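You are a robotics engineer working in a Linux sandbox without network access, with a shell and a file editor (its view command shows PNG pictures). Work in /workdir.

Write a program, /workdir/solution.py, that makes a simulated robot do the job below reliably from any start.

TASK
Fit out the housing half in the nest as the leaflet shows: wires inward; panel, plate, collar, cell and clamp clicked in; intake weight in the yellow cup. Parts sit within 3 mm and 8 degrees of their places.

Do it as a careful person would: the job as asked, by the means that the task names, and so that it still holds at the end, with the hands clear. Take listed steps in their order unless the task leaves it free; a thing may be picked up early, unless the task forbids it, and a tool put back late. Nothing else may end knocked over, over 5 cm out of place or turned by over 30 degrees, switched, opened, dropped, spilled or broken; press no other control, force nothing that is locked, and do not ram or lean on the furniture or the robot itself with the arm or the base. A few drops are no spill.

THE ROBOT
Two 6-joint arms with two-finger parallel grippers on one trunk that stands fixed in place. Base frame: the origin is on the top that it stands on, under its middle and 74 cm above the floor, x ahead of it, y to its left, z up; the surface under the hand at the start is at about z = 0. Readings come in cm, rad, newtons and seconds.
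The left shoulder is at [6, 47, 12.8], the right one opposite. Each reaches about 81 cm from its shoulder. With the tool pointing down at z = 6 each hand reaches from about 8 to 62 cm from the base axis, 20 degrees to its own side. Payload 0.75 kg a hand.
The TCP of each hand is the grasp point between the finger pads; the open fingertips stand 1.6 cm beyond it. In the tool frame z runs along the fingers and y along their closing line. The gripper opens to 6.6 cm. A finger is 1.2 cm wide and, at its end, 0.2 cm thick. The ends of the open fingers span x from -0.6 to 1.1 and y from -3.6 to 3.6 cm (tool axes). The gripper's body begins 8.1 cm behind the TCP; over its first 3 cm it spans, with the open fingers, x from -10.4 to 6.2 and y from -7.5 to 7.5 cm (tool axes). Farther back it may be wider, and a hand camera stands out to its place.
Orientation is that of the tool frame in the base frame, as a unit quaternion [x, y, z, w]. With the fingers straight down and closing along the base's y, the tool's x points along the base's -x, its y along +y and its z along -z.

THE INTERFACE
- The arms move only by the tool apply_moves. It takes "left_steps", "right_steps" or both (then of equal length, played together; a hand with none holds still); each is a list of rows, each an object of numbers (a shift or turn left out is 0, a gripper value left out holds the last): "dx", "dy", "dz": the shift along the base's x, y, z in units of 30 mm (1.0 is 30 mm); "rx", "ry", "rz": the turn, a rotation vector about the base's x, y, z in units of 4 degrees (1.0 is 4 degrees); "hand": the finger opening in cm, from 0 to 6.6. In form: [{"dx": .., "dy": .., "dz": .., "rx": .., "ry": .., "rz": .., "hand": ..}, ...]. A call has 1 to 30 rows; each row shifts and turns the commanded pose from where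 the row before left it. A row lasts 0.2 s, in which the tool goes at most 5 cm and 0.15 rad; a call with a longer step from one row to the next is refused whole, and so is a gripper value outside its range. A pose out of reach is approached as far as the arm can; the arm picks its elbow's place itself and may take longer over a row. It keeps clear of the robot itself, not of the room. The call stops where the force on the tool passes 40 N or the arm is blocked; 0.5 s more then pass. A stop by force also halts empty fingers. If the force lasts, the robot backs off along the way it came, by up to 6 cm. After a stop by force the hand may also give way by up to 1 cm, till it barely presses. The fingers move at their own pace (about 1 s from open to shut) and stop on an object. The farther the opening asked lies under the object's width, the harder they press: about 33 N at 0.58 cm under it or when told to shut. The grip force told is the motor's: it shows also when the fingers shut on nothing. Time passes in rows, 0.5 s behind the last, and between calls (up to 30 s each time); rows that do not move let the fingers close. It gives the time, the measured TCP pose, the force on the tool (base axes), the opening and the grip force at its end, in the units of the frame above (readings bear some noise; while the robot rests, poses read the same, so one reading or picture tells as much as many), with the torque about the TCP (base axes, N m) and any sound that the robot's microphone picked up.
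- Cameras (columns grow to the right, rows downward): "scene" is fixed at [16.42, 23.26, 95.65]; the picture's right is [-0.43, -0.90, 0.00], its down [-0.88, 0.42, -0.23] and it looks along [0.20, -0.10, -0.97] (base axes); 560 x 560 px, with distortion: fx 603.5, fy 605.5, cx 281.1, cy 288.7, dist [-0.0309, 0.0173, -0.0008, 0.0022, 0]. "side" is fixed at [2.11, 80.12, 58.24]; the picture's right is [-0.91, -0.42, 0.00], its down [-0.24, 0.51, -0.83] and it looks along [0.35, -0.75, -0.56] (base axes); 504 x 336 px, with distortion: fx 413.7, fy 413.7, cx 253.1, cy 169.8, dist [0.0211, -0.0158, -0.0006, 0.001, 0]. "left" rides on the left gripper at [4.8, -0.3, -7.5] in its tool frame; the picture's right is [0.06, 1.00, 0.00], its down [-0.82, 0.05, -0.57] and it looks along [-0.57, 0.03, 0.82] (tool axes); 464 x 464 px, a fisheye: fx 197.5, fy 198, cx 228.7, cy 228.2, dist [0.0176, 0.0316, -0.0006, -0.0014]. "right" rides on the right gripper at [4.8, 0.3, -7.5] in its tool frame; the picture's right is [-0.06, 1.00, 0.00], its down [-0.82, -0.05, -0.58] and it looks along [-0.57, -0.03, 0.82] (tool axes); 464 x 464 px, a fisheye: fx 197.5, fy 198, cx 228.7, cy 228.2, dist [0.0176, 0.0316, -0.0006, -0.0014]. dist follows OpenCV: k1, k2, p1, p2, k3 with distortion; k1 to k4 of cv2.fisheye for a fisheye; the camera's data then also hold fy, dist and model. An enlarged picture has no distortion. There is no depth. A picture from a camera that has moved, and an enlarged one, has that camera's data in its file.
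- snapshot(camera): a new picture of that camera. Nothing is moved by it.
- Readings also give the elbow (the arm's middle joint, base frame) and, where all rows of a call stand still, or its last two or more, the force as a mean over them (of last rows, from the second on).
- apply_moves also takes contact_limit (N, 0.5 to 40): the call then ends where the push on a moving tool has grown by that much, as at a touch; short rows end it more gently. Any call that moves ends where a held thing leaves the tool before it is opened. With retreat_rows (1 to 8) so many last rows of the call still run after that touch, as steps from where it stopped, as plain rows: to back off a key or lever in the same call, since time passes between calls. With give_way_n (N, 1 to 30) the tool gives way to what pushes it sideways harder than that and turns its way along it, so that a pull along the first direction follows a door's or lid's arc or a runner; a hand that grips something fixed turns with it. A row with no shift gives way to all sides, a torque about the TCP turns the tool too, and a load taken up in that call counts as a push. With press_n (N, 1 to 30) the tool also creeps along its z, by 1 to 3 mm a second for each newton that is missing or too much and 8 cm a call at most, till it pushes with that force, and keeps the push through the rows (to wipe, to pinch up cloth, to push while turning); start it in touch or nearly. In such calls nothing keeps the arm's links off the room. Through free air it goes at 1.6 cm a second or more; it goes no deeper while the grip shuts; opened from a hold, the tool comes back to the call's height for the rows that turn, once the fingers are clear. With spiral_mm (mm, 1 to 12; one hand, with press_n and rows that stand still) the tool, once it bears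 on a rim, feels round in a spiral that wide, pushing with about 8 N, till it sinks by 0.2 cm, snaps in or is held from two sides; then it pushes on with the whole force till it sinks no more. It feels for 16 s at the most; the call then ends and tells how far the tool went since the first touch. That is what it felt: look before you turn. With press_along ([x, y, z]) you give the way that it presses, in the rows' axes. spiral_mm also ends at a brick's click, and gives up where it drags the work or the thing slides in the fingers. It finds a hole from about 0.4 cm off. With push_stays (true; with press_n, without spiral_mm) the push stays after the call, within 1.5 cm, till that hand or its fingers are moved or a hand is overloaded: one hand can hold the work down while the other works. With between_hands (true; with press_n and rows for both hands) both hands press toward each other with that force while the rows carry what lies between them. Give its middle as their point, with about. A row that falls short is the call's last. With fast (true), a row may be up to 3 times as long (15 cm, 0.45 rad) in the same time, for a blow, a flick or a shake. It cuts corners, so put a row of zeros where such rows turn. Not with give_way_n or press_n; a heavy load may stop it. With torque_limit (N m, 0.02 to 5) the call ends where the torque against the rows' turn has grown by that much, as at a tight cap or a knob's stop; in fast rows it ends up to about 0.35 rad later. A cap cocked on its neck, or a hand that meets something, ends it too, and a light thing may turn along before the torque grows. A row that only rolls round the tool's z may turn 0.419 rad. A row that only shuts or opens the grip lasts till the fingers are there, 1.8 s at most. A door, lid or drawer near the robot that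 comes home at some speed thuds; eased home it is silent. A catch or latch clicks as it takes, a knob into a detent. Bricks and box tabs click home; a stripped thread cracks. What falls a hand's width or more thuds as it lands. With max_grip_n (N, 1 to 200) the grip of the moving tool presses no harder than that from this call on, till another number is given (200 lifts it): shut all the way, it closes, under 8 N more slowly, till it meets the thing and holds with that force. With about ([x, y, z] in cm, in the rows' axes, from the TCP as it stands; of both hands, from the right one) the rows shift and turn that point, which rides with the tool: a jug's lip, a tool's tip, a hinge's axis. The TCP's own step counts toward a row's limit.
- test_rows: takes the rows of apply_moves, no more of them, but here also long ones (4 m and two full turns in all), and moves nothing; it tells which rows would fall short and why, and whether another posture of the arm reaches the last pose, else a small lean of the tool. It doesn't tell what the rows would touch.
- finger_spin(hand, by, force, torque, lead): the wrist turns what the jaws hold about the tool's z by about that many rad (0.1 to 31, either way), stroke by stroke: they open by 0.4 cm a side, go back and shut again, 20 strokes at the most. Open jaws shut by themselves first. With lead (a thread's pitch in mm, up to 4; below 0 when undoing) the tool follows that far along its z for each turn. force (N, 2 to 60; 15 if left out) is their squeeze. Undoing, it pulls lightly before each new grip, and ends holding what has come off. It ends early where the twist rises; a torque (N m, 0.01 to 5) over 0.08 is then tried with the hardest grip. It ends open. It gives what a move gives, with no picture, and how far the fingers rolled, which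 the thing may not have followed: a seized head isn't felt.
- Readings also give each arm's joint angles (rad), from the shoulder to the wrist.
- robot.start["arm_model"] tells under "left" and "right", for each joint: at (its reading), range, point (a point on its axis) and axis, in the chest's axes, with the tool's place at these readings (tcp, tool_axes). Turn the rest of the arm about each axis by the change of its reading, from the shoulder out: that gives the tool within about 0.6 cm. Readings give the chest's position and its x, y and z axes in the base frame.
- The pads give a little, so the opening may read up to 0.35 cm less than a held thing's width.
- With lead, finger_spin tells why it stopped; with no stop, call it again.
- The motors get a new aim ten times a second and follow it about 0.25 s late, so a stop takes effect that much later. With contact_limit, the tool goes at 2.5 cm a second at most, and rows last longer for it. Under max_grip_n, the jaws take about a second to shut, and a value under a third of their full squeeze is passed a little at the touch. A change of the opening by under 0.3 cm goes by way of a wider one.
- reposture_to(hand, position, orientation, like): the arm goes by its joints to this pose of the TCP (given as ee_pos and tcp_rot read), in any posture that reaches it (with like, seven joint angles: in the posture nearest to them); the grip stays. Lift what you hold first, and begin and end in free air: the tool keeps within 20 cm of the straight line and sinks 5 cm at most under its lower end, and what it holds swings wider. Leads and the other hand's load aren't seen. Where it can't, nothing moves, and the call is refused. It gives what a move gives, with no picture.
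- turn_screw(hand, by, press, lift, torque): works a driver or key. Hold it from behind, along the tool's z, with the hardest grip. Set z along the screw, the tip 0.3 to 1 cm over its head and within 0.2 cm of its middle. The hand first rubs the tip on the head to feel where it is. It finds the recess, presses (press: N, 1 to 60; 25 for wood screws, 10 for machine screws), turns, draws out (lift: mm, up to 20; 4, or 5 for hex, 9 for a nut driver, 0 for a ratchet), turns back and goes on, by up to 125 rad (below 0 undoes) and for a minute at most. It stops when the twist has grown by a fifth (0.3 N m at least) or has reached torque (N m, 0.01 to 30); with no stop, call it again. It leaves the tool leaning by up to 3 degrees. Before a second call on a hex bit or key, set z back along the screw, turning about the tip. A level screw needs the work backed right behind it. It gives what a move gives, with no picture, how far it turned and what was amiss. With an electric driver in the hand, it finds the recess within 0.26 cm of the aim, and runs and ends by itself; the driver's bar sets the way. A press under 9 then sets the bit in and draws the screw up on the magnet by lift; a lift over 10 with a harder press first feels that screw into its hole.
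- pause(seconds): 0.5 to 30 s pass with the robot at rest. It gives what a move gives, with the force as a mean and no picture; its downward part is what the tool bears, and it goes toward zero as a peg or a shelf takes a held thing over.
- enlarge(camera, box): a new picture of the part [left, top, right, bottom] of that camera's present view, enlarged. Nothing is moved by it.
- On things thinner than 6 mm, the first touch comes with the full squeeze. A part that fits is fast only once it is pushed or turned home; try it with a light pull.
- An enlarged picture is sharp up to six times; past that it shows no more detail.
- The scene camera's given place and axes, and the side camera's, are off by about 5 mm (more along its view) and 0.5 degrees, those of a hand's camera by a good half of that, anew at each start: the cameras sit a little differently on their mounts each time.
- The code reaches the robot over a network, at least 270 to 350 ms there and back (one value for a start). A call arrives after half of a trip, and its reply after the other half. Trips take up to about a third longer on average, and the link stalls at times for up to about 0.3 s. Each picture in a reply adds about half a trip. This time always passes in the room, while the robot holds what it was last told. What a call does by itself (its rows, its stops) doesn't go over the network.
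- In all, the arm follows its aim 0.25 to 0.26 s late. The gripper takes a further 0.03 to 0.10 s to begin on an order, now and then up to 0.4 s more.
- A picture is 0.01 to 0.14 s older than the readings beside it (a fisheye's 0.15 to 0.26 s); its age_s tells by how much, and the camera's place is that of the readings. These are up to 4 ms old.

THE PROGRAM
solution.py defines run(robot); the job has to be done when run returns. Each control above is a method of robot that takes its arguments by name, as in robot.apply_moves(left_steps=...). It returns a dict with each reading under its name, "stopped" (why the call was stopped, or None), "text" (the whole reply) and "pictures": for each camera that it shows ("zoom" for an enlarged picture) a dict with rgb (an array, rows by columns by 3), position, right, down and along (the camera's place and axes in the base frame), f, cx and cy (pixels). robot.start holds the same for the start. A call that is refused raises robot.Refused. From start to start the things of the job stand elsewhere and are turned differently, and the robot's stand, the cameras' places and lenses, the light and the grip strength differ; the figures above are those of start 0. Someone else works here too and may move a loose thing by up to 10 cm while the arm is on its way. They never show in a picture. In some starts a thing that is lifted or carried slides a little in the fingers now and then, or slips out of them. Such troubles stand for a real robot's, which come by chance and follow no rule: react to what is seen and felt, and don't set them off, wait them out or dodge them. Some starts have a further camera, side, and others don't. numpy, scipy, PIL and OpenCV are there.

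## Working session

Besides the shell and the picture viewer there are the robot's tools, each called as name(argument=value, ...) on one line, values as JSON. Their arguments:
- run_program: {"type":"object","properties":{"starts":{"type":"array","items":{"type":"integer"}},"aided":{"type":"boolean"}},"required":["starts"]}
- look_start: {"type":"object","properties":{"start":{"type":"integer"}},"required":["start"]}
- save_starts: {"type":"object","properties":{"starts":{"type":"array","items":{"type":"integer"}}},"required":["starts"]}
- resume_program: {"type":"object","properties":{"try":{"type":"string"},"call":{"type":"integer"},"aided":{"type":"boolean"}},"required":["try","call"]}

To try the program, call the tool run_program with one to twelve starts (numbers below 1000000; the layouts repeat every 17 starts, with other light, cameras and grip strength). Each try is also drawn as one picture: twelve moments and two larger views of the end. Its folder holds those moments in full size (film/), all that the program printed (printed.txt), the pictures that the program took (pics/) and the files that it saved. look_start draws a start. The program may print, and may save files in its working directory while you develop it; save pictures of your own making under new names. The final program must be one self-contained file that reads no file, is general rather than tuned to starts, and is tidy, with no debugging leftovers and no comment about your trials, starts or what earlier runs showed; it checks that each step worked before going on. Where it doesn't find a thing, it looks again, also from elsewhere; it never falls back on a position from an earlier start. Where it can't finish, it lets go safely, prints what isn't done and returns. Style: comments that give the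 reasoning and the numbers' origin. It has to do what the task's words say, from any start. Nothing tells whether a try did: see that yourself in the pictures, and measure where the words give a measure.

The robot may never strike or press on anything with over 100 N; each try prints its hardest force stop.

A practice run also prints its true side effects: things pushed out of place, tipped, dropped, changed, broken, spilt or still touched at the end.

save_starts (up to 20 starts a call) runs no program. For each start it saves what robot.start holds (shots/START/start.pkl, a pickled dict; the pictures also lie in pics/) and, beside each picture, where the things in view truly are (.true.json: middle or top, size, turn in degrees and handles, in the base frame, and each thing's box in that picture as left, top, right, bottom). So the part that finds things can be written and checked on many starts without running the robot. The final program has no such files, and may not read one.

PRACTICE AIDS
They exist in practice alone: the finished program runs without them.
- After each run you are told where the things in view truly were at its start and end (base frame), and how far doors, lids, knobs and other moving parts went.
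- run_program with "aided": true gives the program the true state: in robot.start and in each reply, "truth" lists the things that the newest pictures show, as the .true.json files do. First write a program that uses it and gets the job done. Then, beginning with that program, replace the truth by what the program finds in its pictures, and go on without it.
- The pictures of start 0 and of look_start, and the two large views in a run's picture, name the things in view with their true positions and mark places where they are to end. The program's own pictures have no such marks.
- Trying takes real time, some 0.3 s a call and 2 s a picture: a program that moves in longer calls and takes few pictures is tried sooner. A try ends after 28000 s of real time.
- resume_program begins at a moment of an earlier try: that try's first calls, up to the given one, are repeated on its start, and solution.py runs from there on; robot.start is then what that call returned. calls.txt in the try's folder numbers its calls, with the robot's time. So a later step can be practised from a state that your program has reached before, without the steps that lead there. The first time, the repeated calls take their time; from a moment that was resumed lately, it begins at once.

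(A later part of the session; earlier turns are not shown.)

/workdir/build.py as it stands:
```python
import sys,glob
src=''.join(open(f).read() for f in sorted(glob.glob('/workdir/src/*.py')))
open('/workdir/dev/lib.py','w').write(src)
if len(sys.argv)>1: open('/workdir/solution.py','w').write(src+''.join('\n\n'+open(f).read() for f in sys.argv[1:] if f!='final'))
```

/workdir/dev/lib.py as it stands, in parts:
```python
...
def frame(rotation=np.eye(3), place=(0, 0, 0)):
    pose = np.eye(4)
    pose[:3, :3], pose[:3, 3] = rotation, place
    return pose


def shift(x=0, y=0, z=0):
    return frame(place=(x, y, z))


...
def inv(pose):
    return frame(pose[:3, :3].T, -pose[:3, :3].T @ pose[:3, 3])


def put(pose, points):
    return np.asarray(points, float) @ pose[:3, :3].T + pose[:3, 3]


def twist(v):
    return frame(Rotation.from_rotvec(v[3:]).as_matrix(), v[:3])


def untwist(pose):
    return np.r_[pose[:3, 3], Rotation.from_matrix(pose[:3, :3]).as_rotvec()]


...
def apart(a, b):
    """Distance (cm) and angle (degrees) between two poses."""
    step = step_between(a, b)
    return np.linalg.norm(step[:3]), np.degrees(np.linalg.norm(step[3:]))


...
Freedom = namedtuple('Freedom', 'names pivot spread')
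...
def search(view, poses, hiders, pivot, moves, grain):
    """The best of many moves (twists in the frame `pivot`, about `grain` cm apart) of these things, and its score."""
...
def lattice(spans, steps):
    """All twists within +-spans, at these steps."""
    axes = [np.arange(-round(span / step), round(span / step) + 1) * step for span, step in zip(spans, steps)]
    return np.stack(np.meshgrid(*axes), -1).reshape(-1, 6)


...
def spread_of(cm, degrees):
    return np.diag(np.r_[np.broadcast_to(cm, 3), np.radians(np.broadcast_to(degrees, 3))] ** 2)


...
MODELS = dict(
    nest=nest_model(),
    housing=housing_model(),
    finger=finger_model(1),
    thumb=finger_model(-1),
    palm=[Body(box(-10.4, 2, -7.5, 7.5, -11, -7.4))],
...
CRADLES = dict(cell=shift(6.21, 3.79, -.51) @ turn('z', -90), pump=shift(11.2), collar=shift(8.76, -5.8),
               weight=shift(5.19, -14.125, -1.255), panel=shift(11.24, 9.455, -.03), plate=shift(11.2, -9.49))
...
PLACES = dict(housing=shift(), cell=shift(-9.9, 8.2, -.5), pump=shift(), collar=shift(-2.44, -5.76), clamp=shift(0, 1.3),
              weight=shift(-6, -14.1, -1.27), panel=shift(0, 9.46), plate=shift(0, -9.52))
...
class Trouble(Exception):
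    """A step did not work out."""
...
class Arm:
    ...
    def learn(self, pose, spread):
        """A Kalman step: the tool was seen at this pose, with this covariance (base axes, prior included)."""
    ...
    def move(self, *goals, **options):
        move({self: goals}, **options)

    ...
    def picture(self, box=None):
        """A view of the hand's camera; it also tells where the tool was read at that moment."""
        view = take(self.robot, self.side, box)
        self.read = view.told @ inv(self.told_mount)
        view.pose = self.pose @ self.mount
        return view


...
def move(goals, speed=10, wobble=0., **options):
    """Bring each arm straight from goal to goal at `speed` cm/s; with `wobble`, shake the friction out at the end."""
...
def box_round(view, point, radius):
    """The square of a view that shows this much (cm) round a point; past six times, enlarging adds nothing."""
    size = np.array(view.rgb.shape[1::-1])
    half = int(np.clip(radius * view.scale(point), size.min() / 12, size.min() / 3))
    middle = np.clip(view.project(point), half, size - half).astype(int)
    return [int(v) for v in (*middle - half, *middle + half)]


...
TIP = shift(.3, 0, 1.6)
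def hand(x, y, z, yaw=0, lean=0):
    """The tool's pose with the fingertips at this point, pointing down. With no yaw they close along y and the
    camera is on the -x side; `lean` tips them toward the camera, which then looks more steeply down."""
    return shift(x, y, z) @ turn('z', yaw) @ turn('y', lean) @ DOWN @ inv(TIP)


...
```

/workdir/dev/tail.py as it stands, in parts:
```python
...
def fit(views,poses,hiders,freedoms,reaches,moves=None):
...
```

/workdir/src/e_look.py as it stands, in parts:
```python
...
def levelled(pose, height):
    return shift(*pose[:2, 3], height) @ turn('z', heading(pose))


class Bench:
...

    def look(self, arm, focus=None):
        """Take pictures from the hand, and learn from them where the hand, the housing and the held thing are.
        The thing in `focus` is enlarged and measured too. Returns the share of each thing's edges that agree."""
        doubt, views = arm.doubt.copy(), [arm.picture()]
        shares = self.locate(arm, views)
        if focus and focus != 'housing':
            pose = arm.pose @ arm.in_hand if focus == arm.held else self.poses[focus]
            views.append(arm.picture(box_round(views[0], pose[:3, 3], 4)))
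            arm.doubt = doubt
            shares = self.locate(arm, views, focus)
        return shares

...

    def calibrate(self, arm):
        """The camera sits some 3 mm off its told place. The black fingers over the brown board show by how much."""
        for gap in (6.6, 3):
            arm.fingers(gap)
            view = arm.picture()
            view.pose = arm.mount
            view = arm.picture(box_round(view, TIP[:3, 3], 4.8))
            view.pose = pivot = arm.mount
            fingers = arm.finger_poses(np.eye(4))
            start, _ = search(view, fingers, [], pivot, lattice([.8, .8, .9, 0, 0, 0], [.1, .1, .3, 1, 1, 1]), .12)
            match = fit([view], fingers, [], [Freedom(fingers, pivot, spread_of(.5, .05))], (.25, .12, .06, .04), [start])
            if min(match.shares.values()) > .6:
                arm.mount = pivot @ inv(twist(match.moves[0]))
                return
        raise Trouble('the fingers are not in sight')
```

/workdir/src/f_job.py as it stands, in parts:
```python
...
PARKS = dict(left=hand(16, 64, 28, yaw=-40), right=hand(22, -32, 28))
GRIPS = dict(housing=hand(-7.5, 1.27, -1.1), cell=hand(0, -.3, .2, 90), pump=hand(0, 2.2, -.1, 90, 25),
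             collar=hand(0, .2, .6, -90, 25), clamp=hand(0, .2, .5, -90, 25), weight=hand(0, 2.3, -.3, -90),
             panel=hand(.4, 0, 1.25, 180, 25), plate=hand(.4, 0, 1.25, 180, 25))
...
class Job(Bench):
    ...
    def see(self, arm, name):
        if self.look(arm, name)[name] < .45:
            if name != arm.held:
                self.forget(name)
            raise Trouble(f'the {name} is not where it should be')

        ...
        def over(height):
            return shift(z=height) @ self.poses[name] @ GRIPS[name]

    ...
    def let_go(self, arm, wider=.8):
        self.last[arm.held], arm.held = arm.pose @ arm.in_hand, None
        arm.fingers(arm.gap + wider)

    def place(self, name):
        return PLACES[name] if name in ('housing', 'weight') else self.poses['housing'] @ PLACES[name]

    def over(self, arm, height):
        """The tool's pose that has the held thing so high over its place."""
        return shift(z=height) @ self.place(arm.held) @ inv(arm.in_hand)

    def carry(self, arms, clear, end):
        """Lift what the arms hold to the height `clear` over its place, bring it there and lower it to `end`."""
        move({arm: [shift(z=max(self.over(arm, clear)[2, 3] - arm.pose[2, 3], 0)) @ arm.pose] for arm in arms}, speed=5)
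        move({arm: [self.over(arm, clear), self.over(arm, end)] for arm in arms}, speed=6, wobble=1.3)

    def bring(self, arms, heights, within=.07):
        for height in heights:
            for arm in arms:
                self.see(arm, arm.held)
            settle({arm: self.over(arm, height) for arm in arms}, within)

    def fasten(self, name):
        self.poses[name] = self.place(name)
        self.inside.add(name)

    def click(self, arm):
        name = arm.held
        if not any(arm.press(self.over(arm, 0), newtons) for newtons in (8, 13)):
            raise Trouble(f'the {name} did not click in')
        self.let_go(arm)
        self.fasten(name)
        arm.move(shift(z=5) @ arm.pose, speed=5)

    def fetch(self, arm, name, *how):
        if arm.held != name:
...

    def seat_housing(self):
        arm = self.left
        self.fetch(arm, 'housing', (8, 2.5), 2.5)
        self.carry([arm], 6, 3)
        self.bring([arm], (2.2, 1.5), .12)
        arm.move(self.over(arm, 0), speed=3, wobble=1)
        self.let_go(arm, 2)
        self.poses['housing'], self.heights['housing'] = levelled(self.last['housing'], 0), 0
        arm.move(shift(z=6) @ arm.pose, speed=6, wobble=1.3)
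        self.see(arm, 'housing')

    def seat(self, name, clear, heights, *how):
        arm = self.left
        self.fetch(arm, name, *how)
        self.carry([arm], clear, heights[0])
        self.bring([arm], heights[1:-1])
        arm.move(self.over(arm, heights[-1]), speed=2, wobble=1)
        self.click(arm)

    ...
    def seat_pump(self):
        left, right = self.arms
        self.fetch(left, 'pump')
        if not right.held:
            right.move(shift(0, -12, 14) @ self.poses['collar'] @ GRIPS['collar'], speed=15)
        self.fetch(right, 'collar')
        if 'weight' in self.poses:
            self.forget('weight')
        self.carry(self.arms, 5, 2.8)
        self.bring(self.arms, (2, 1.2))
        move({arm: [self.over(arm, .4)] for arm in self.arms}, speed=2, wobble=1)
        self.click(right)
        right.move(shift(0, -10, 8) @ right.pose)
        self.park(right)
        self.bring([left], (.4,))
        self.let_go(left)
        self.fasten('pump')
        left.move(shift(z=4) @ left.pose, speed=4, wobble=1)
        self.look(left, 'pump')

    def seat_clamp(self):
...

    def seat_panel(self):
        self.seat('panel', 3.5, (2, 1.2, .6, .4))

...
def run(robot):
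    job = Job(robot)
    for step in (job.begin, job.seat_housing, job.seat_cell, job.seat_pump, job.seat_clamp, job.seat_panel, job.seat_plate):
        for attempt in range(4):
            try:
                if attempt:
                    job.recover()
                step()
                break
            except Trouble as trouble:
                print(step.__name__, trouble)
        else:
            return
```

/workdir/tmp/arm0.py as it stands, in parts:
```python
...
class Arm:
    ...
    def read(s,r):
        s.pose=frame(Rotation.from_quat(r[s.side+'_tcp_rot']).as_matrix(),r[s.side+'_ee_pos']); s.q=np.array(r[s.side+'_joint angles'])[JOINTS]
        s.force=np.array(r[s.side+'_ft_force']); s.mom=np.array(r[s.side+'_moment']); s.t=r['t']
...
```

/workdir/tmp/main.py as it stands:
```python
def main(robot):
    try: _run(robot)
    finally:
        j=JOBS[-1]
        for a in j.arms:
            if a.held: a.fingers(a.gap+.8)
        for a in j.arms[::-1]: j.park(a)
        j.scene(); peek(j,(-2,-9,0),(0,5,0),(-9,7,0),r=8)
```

View /workdir/tmp/m.png

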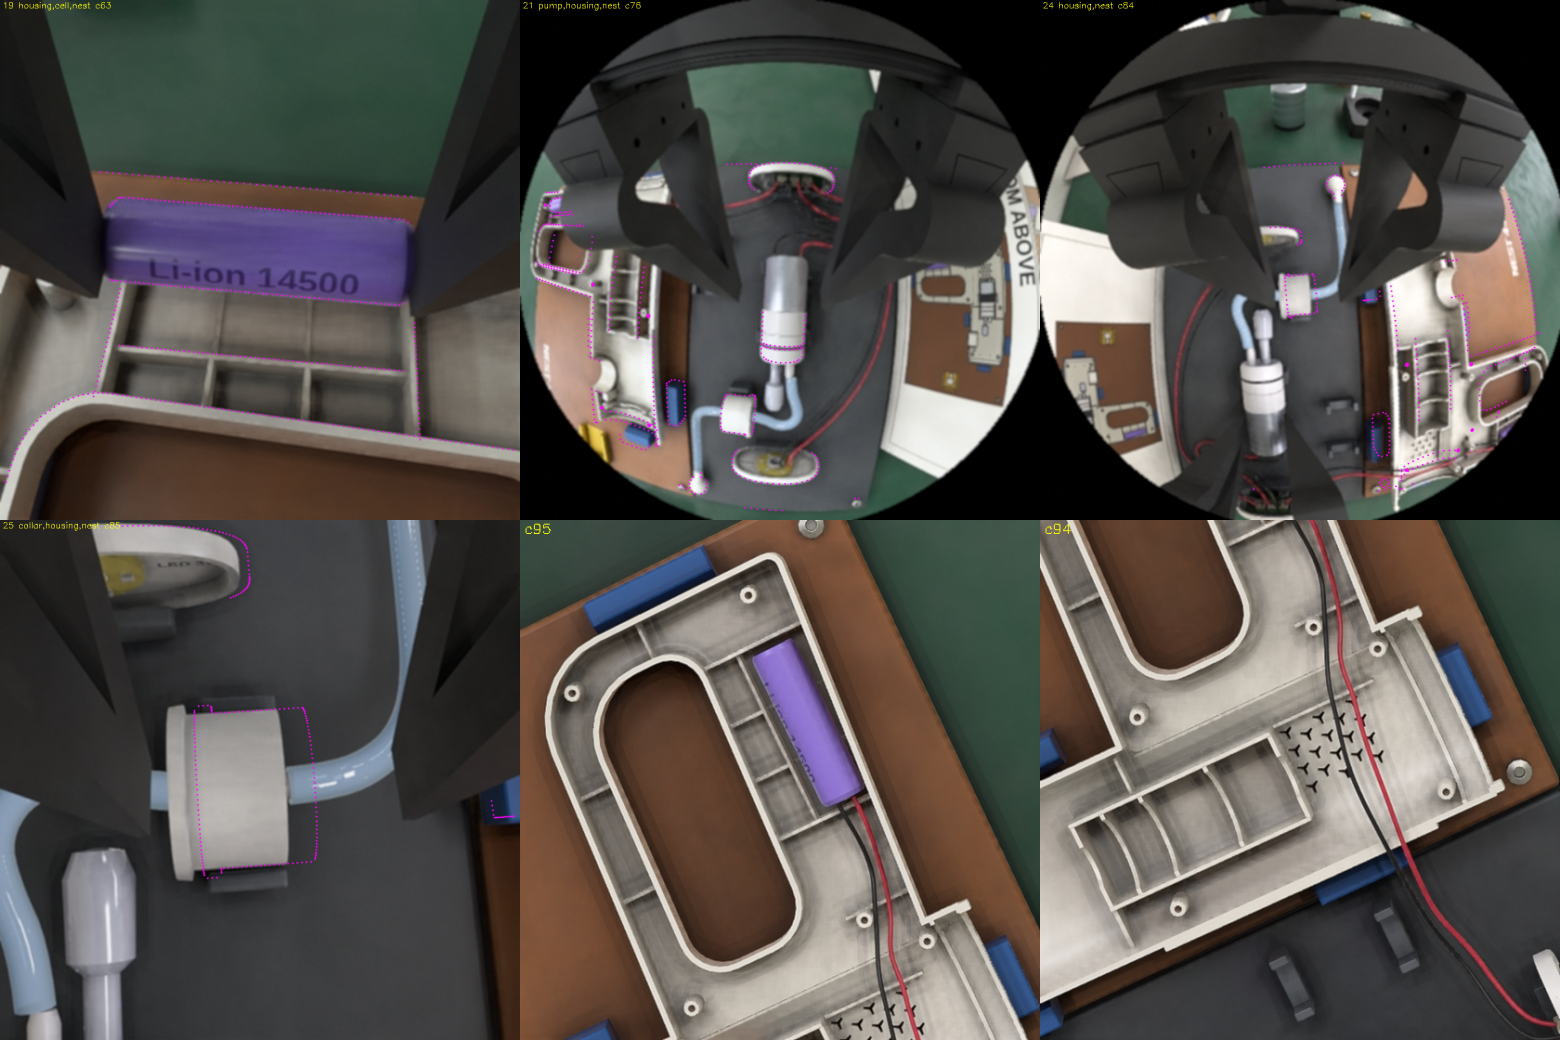

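```bash
cd /workdir; python3 - <<'E'
s=open('src/e_look.py').read()
a=s.index("    def look(self"); b=s.index("    def calibrate(")
s=s[:a]+'''    def resting(self):
        """The poses of all that rests, with the parts that are fast in the housing."""
        inside = self.inside if 'housing' in self.poses else ()
        return {**self.poses, **{name: self.poses['housing'] @ PLACES[name] for name in inside}}

    def look(self, arm, focus=None):
        """Take pictures from the hand, and learn from them where the hand and the housing are. The thing in
        `focus` is enlarged and measured too. Returns the share of each thing's edges that agree."""
        doubt, views = arm.doubt.copy(), [arm.picture()]
        shares = self.locate(arm, views, 'housing' if arm.held == 'housing' else None)
        if focus and focus != 'housing':
            pose = arm.pose @ arm.in_hand if focus == arm.held else self.poses[focus]
            views.append(arm.picture(box_round(views[0], pose[:3, 3], 4)))
            arm.doubt = doubt
            shares = self.locate(arm, views, focus)
        return shares

    def freedom(self, arm, name, pose):
        """How a thing may have moved since it was last seen, and the moves to try if it has gone farther."""
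        if name == arm.held:
            # Between flat pads a thing can only slide along them and turn about their closing line.
            return (Freedom([name], arm.pose @ TIP, spread_of([.2, .04, .15], [1, 3, 1.5])),
                    lattice([.9, 0, .9, 0, .42, 0], [.15, 1, .3, 1, .07, 1]))
        # The housing is light and has play in the nest, so it may always have slid a little.
        cm, degrees, names = (.15, 1, [name, *self.inside]) if name == 'housing' else (.25, 4, [name])
        spread = spread_of([cm, cm, .03], [.3, .3, degrees]) if name in self.heights else spread_of(.3, 2 * degrees)
        return Freedom(names, pose, spread), lattice([1.5, 1.5, 0, 0, 0, .07 * degrees], [.15, .15, 1, 1, 1, .018 * degrees])

    def locate(self, arm, views, focus):
        tool, resting = arm.pose, self.resting()
        carried = {other.held: other.pose @ other.in_hand for other in self.arms if other.held}
        poses = {**resting, **{name: pose for name, pose in carried.items() if name == focus}}
        hiders = self.left.hiders() + self.right.hiders() + [(MODELS[name], carried[name]) for name in set(carried) - {focus}]
        for view in views:
            view.pose = tool @ arm.mount
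        loose = {name: self.freedom(arm, name, poses[name]) for name in ('housing', focus) if name in poses}
        effect = arm.effect(arm.angles)
        prior = effect @ arm.doubt @ effect.T
        # An error of the hand shows as a move of all that rests, the other way.
        pivot = frame(arm.base[:3, :3], tool[:3, 3])
        freedoms = [freedom for freedom, _ in loose.values()] + [Freedom(list(resting), pivot, prior)]
        moves = np.zeros((len(freedoms), 6))
        if len(views) > 1:
            match = fit(views, poses, hiders, freedoms, (.4, .25, .12, .07))
        else:
            # Any such error looks much like a turn of the camera, so only turns are tried: by all edges,
            # then by each thing's alone, in case another has moved.
            span, eye = np.clip(3 * np.sqrt(np.trace(prior[3:, 3:]) / 3) + .02, .05, .16), views[0].pose
            turns = lattice([0, 0, 0, span, span, .6 * span], [1, 1, 1, .016, .016, .03])
            matches = []
            for guides in (resting, *({name: pose} for name, pose in self.poses.items())):
                turned, _ = search(views[0], guides, hiders, eye, turns, .35)
                moves[-1] = untwist(inv(pivot) @ eye @ twist(turned) @ inv(eye) @ pivot)
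                matches.append(fit(views, poses, hiders, freedoms, (.7, .45, .3, .15, .1), moves))
                if matches[-1].shares['nest'] > .65:
                    break
            match = max(matches, key=lambda match: match.counts.total())
        for index, (name, (freedom, farther)) in enumerate(loose.items()):
            if match.shares[name] < .6 and name == (focus or 'housing'):
                moved = match.poses[name] @ inv(poses[name]) @ freedom.pivot
                far, _ = search(views[-1], {name: match.poses[name]}, hiders, moved, farther, .2)
                moves = match.moves.copy()
                moves[index] = untwist(twist(moves[index]) @ twist(far))
                wider = [*freedoms[:index], freedom._replace(spread=freedom.spread + np.diag(moves[index] ** 2)), *freedoms[index + 1:]]
                match = max(match, fit(views, poses, hiders, wider, (.3, .2, .12, .07), moves), key=lambda match: match.counts.total())
        back = inv(match.poses['nest'])
        arm.learn(back @ tool, match.spreads[-1])
        for name in loose:
            if name == arm.held:
                arm.in_hand = inv(tool) @ match.poses[name]
            else:
                pose = back @ match.poses[name]
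                self.poses[name] = levelled(pose, self.heights[name]) if name in self.heights else pose
        return match.shares

'''+s[b:]
open('src/e_look.py','w').write(s)

s=open('src/f_job.py').read()
s=s.replace("cell=hand(0, -.3, .2, 90)","cell=hand(0, -.3, .35, 90)")
s=s.replace("""    def fasten(self, name):
        self.poses[name] = self.place(name)
        self.inside.add(name)

""","").replace("        self.fasten(name)\n","        self.inside.add(name)\n")
a=s.index("    def seat_housing"); b=s.index("    def seat(self")
s=s[:a]+'''    def housing_off(self):
        """How far (cm) the housing's corners are from their places, sideways and upward."""
        corners = np.array([(0, -10, 0), (0, 10, 0), (-13, 8, 0)])
        off = put(self.poses['housing'], corners) - corners
        return np.linalg.norm(off[:, :2], axis=1).max(), off[:, 2].max()

    def housing_sits(self, within):
        """A look from where the left hand is, which leaves the housing's height open."""
        self.heights.pop('housing', None)
        self.see(self.left, 'housing')
        aside, up = self.housing_off()
        if aside > within or up > .2:
            return False
        self.poses['housing'], self.heights['housing'] = levelled(self.poses['housing'], 0), 0
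        return True

    def seat_housing(self, within=.5):
        arm = self.left
        near = 'housing' in self.poses and self.housing_off()[0] < 1.5
        self.fetch(arm, 'housing', (4, 2.5) if near else (8, 2.5), 2.5)
        if near:
            self.carry([arm], .6, .4)
            self.bring([arm], (.3,), .1)
        else:
            self.carry([arm], 6, 3)
            self.bring([arm], (2.2, 1.5), .12)
        arm.move(self.over(arm, 0), speed=3, wobble=1)
        self.let_go(arm, 2)
        self.poses['housing'] = self.last['housing']
        arm.move(shift(z=6) @ arm.pose, speed=6, wobble=1.3)
        if not self.housing_sits(within):
            raise Trouble('the housing does not sit in the nest')

    def keep_housing(self, within=.5):
        """A push can drive the light housing up the stops' chamfers; it is then set back."""
        if self.left.held == 'housing' or 'housing' not in self.poses or not self.housing_sits(within):
            self.seat_housing(within)

'''+s[b:]
s=s.replace("""        arm.move(shift(z=5) @ arm.pose, speed=5)

    def fetch""","""        arm.move(shift(z=5) @ arm.pose, speed=5, wobble=1)

    def fetch""")
s=s.replace("""            right.move(shift(0, -12, 14) @ self.poses['collar'] @ GRIPS['collar'], speed=15)""","""            right.move(shift(0, -12, 14) @ CRADLES['collar'] @ GRIPS['collar'], speed=15)""")
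s=s.replace("""        self.fasten('pump')
        left.move(shift(z=4) @ left.pose, speed=4, wobble=1)
        self.look(left, 'pump')
""","""        self.poses['pump'] = self.place('pump')
        left.move(shift(z=4) @ left.pose, speed=4, wobble=1)
        self.see(left, 'pump')
        cm, degrees = apart(self.poses['pump'], self.place('pump'))
        if cm > .3 or degrees > 6:
            raise Trouble('the pump does not lie in its box')
        del self.poses['pump']
        self.inside.add('pump')
""")
s=s.replace("    def seat_panel(self):","""    def seat_weight(self):
        arm = self.left
        self.poses['weight'], self.heights['weight'] = PLACES['weight'], PLACES['weight'][2, 3]
        arm.move(shift(z=2) @ arm.pose, shift(z=4) @ PLACES['weight'] @ GRIPS['weight'], wobble=1.3, gap=4)
        self.see(arm, 'weight')

    def seat_panel(self):""")
s=s.replace("job.seat_cell, job.seat_pump, job.seat_clamp, job.seat_panel, job.seat_plate):","job.seat_cell, job.keep_housing, job.seat_pump, job.keep_housing, job.seat_clamp,\n                 job.keep_housing, job.seat_weight, job.seat_panel, job.keep_housing, job.seat_plate, lambda: job.keep_housing(.22)):")
open('src/f_job.py','w').write(s)
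E
python3 build.py dev/tail.py tmp/main.py && python3 -c "import solution" && ./R 020 --new --log 2>&1 | sed -n '/^ *7[0-9] fit/p;/^ *8[45] fit/p' | sed 's/  */ /g' | cut -c1-200 | tail -12
```

```text
(no output)
```

run_program(starts=[0], aided=true)

```text
start 0: the program ran to its end; ended at 452 s after 150 calls; force stops 0; side effects: none; picture: runs/021_start0/film.png
truly, at the start (base frame, cm): bare housing half middle [39.3, 32.5, 0.8], turned -82.0 degrees; leaded pump middle [46.7, 9.7, 3.0], turned -90.0 degrees; piped intake weight middle [40.7, -3.6, 1.7], turned 90.0 degrees; leaded switch panel middle [46.7, 19.4, 3.0], turned -90.0 degrees; leaded lamp plate middle [46.7, 0.5, 3.0], turned -90.0 degrees; leaded battery cell middle [41.7, 13.8, 2.5], turned -180.0 degrees; piped bottle collar middle [44.3, 4.2, 3.0], turned -90.0 degrees; pump clamp middle [19.4, 30.8, 1.3], turned -78.0 degrees; crank case middle [35.5, -13.5, 3.6], turned -90.0 degrees; diaphragm holder middle [27.0, -16.5, 0.7], turned -90.0 degrees; short intake tube middle [41.2, 1.4, 2.0]; large motor middle [44.0, -13.5, 3.2], turned -90.0 degrees; red cell wire middle [43.4, 12.2, 1.7]; black cell wire middle [43.6, 11.7, 1.7]; wobble plate middle [37.0, -21.5, 0.9], turned -90.0 degrees; short feed tube middle [46.9, 5.0, 3.3]
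truly, at the end (base frame, cm): bare housing half middle [29.6, 9.8, 2.0], turned -89.0 degrees; leaded pump middle [42.7, 7.3, 2.2], turned -112.0 degrees; piped intake weight middle [33.1, -2.7, 2.2], turned 65.0 degrees; leaded switch panel middle [46.7, 19.4, 3.0], turned -90.0 degrees; leaded lamp plate middle [46.7, 0.5, 3.0], turned -90.0 degrees; leaded battery cell middle [25.6, 18.0, 2.6], turned -89.0 degrees; piped bottle collar middle [39.1, 2.4, 4.5], turned -113.0 degrees; pump clamp middle [19.4, 30.8, 1.3], turned -78.0 degrees; diaphragm holder middle [27.0, -16.5, 0.7], turned -90.0 degrees; wobble plate middle [37.0, -21.5, 0.9], turned -90.0 degrees; crank case middle [35.5, -13.5, 3.6], turned -90.0 degrees; valve plate middle [44.5, -43.5, 0.6], turned -90.0 degrees; brass cam middle [45.0, -21.5, 0.6], turned -90.0 degrees; large motor middle [44.0, -13.5, 3.2], turned -90.0 degrees; short intake tube middle [35.5, 0.9, 4.9]
seat_pump the fingers missed the collar
seat_pump stopped in row 8 (left hand): the held thing left the tool; the commanded pose is now the measured one
seat_pump the pump is not where it should be
seat_pump the pump is not where it should be
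```

```bash
cd /workdir && ls runs | tail -5 && wc -l src/*.py
```

```text
017_start0
018_start0
019_start0
020_start0
021_start0
   65 src/a_geom.py
  292 src/b_vision.py
  129 src/c_models.py
  183 src/d_arm.py
  163 src/e_look.py
  216 src/f_job.py
 1048 total
```

```bash
cd /workdir && cat src/f_job.py
```

```text
# ---------------------------------------------------------------- the job
# Beside its own shoulder each hand is out of the scene camera's way (base frame).
PARKS = dict(left=hand(16, 64, 28, yaw=-40), right=hand(22, -32, 28))
GRIPS = dict(housing=hand(-7.5, 1.27, -1.1), cell=hand(0, -.3, .35, 90), pump=hand(0, 2.2, -.1, 90, 25),
             collar=hand(0, .2, .6, -90, 25), clamp=hand(0, .2, .5, -90, 25), weight=hand(0, 2.3, -.3, -90),
             panel=hand(.4, 0, 1.25, 180, 25), plate=hand(.4, 0, 1.25, 180, 25))
WIDTHS = dict(housing=1.5, cell=5.04, pump=2.42, collar=1.7, clamp=3.6, weight=.6, panel=.57, plate=.47)


def grips(arm, name):
    """The pads give, so the opening may read up to 0.35 cm under the thing's width."""
    return max(WIDTHS[name] - .45, .15) < arm.gap < WIDTHS[name] + .35


class Job(Bench):
    def park(self, arm):
        if apart(arm.read, PARKS[arm.side])[0] > 5:
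            if arm.pose[2, 3] < 9:
                arm.move(shift(z=9 - arm.pose[2, 3]) @ arm.pose, speed=6)
            arm.move(arm.base @ PARKS[arm.side], speed=15)

    def begin(self):
        self.park(self.right)
        self.park(self.left)
        self.find_nest()
        self.find_housing()
        for arm, y in ((self.right, -9), (self.left, -3)):
            arm.move(hand(-9, 2 * y + 15 * (arm is self.left), 20), hand(-9, y, 6.5), speed=15, wobble=1.3)
            self.calibrate(arm)
            self.look(arm)
            if arm is self.right:
                self.park(arm)
        self.left.move(shift(z=5) @ self.left.pose)

    def see(self, arm, name):
        if self.look(arm, name)[name] < .45:
            if name != arm.held:
                self.forget(name)
            raise Trouble(f'the {name} is not where it should be')

    def forget(self, name):
        self.heights.pop(name, None)
        self.last[name] = self.poses.pop(name)

    def pick(self, arm, name, heights=(3, 1.5), opening=1.4):
        def over(height):
            return shift(z=height) @ self.poses[name] @ GRIPS[name]

        arm.move(over(heights[0] + 3), over(heights[0]), wobble=1.3, gap=WIDTHS[name] + opening)
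        for height in heights[1:]:
            self.see(arm, name)
            settle({arm: over(height)}, .12)
        self.see(arm, name)
        if apart(arm.pose, over(heights[-1]))[0] > .2:
            settle({arm: over(heights[-1])}, .12)
        arm.move(over(0), speed=3, wobble=1)
        arm.fingers(0)
        # The pads centre the thing and square it up; along them it stays where it was.
        offset = untwist(inv(arm.pose @ TIP) @ over(0) @ TIP) * [1, 0, 1, 0, 1, 0]
        self.forget(name)
        arm.held, arm.in_hand = name, TIP @ twist(offset) @ inv(GRIPS[name] @ TIP)
        if not grips(arm, name):
            raise Trouble(f'the fingers missed the {name}')

    def let_go(self, arm, wider=.8):
        self.last[arm.held], arm.held = arm.pose @ arm.in_hand, None
        arm.fingers(arm.gap + wider)

    def place(self, name):
        return PLACES[name] if name in ('housing', 'weight') else self.poses['housing'] @ PLACES[name]

    def over(self, arm, height):
        """The tool's pose that has the held thing so high over its place."""
        return shift(z=height) @ self.place(arm.held) @ inv(arm.in_hand)

    def carry(self, arms, clear, end):
        """Lift what the arms hold to the height `clear` over its place, bring it there and lower it to `end`."""
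        move({arm: [shift(z=max(self.over(arm, clear)[2, 3] - arm.pose[2, 3], 0)) @ arm.pose] for arm in arms}, speed=5)
        move({arm: [self.over(arm, clear), self.over(arm, end)] for arm in arms}, speed=6, wobble=1.3)

    def bring(self, arms, heights, within=.07):
        for height in heights:
            for arm in arms:
                self.see(arm, arm.held)
            settle({arm: self.over(arm, height) for arm in arms}, within)

    def click(self, arm):
        name = arm.held
        if not any(arm.press(self.over(arm, 0), newtons) for newtons in (8, 13)):
            raise Trouble(f'the {name} did not click in')
        self.let_go(arm)
        self.inside.add(name)
        arm.move(shift(z=5) @ arm.pose, speed=5, wobble=1)

    def fetch(self, arm, name, *how):
        if arm.held != name:
            if name not in self.poses:
                self.park(arm)
                self.find(name)
            self.pick(arm, name, *how)

    def housing_off(self):
        """How far (cm) the housing's corners are from their places, sideways and upward."""
        corners = np.array([(0, -10, 0), (0, 10, 0), (-13, 8, 0)])
        off = put(self.poses['housing'], corners) - corners
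        return np.linalg.norm(off[:, :2], axis=1).max(), off[:, 2].max()

    def housing_sits(self, within):
        """A look from where the left hand is, which leaves the housing's height open."""
        self.heights.pop('housing', None)
        self.see(self.left, 'housing')
        aside, up = self.housing_off()
        if aside > within or up > .2:
            return False
        self.poses['housing'], self.heights['housing'] = levelled(self.poses['housing'], 0), 0
        return True

    def seat_housing(self, within=.5):
        arm = self.left
        near = 'housing' in self.poses and self.housing_off()[0] < 1.5
        self.fetch(arm, 'housing', (4, 2.5) if near else (8, 2.5), 2.5)
        if near:
            self.carry([arm], .6, .4)
            self.bring([arm], (.3,), .1)
        else:
            self.carry([arm], 6, 3)
            self.bring([arm], (2.2, 1.5), .12)
        arm.move(self.over(arm, 0), speed=3, wobble=1)
        self.let_go(arm, 2)
        self.poses['housing'] = self.last['housing']
        arm.move(shift(z=6) @ arm.pose, speed=6, wobble=1.3)
        if not self.housing_sits(within):
            raise Trouble('the housing does not sit in the nest')

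    def keep_housing(self, within=.5):
        """A push can drive the light housing up the stops' chamfers; it is then set back."""
        if self.left.held == 'housing' or 'housing' not in self.poses or not self.housing_sits(within):
            self.seat_housing(within)

    def seat(self, name, clear, heights, *how):
        arm = self.left
        self.fetch(arm, name, *how)
        self.carry([arm], clear, heights[0])
        self.bring([arm], heights[1:-1])
        arm.move(self.over(arm, heights[-1]), speed=2, wobble=1)
        self.click(arm)

    def seat_cell(self):
        self.seat('cell', 4, (2.5, 1.8, 1.2, .7))

    def seat_pump(self):
        left, right = self.arms
        self.fetch(left, 'pump')
        if not right.held:
            right.move(shift(0, -12, 14) @ CRADLES['collar'] @ GRIPS['collar'], speed=15)
        self.fetch(right, 'collar')
        if 'weight' in self.poses:
            self.forget('weight')
        self.carry(self.arms, 5, 2.8)
        self.bring(self.arms, (2, 1.2))
        move({arm: [self.over(arm, .4)] for arm in self.arms}, speed=2, wobble=1)
        self.click(right)
        right.move(shift(0, -10, 8) @ right.pose)
        self.park(right)
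        self.bring([left], (.4,))
        self.let_go(left)
        self.poses['pump'] = self.place('pump')
        left.move(shift(z=4) @ left.pose, speed=4, wobble=1)
        self.see(left, 'pump')
        cm, degrees = apart(self.poses['pump'], self.place('pump'))
        if cm > .3 or degrees > 6:
            raise Trouble('the pump does not lie in its box')
        del self.poses['pump']
        self.inside.add('pump')

    def seat_clamp(self):
        self.seat('clamp', 6, (3.2, 2.4, 1.4, .7), (6, 2.5))

    def seat_weight(self):
        arm = self.left
        self.poses['weight'], self.heights['weight'] = PLACES['weight'], PLACES['weight'][2, 3]
        arm.move(shift(z=2) @ arm.pose, shift(z=4) @ PLACES['weight'] @ GRIPS['weight'], wobble=1.3, gap=4)
        self.see(arm, 'weight')

    def seat_panel(self):
        self.seat('panel', 3.5, (2, 1.2, .6, .4))

    def seat_plate(self):
        self.seat('plate', 3.5, (2, 1.2, .6, .4))

    def recover(self):
        for arm in self.arms:
            if arm.held:
                arm.fingers(0)
                if not grips(arm, arm.held):
                    self.let_go(arm, WIDTHS[arm.held] + .8)
            if not arm.held and arm.pose[2, 3] < 9:
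                arm.move(shift(z=5) @ arm.pose, speed=5)


def run(robot):
    job = Job(robot)
    for step in (job.begin, job.seat_housing, job.seat_cell, job.keep_housing, job.seat_pump, job.keep_housing, job.seat_clamp,
                 job.keep_housing, job.seat_weight, job.seat_panel, job.keep_housing, job.seat_plate, lambda: job.keep_housing(.22)):
        for attempt in range(4):
            try:
                if attempt:
                    job.recover()
                step()
                break
            except Trouble as trouble:
                print(step.__name__, trouble)
        else:
            return
```

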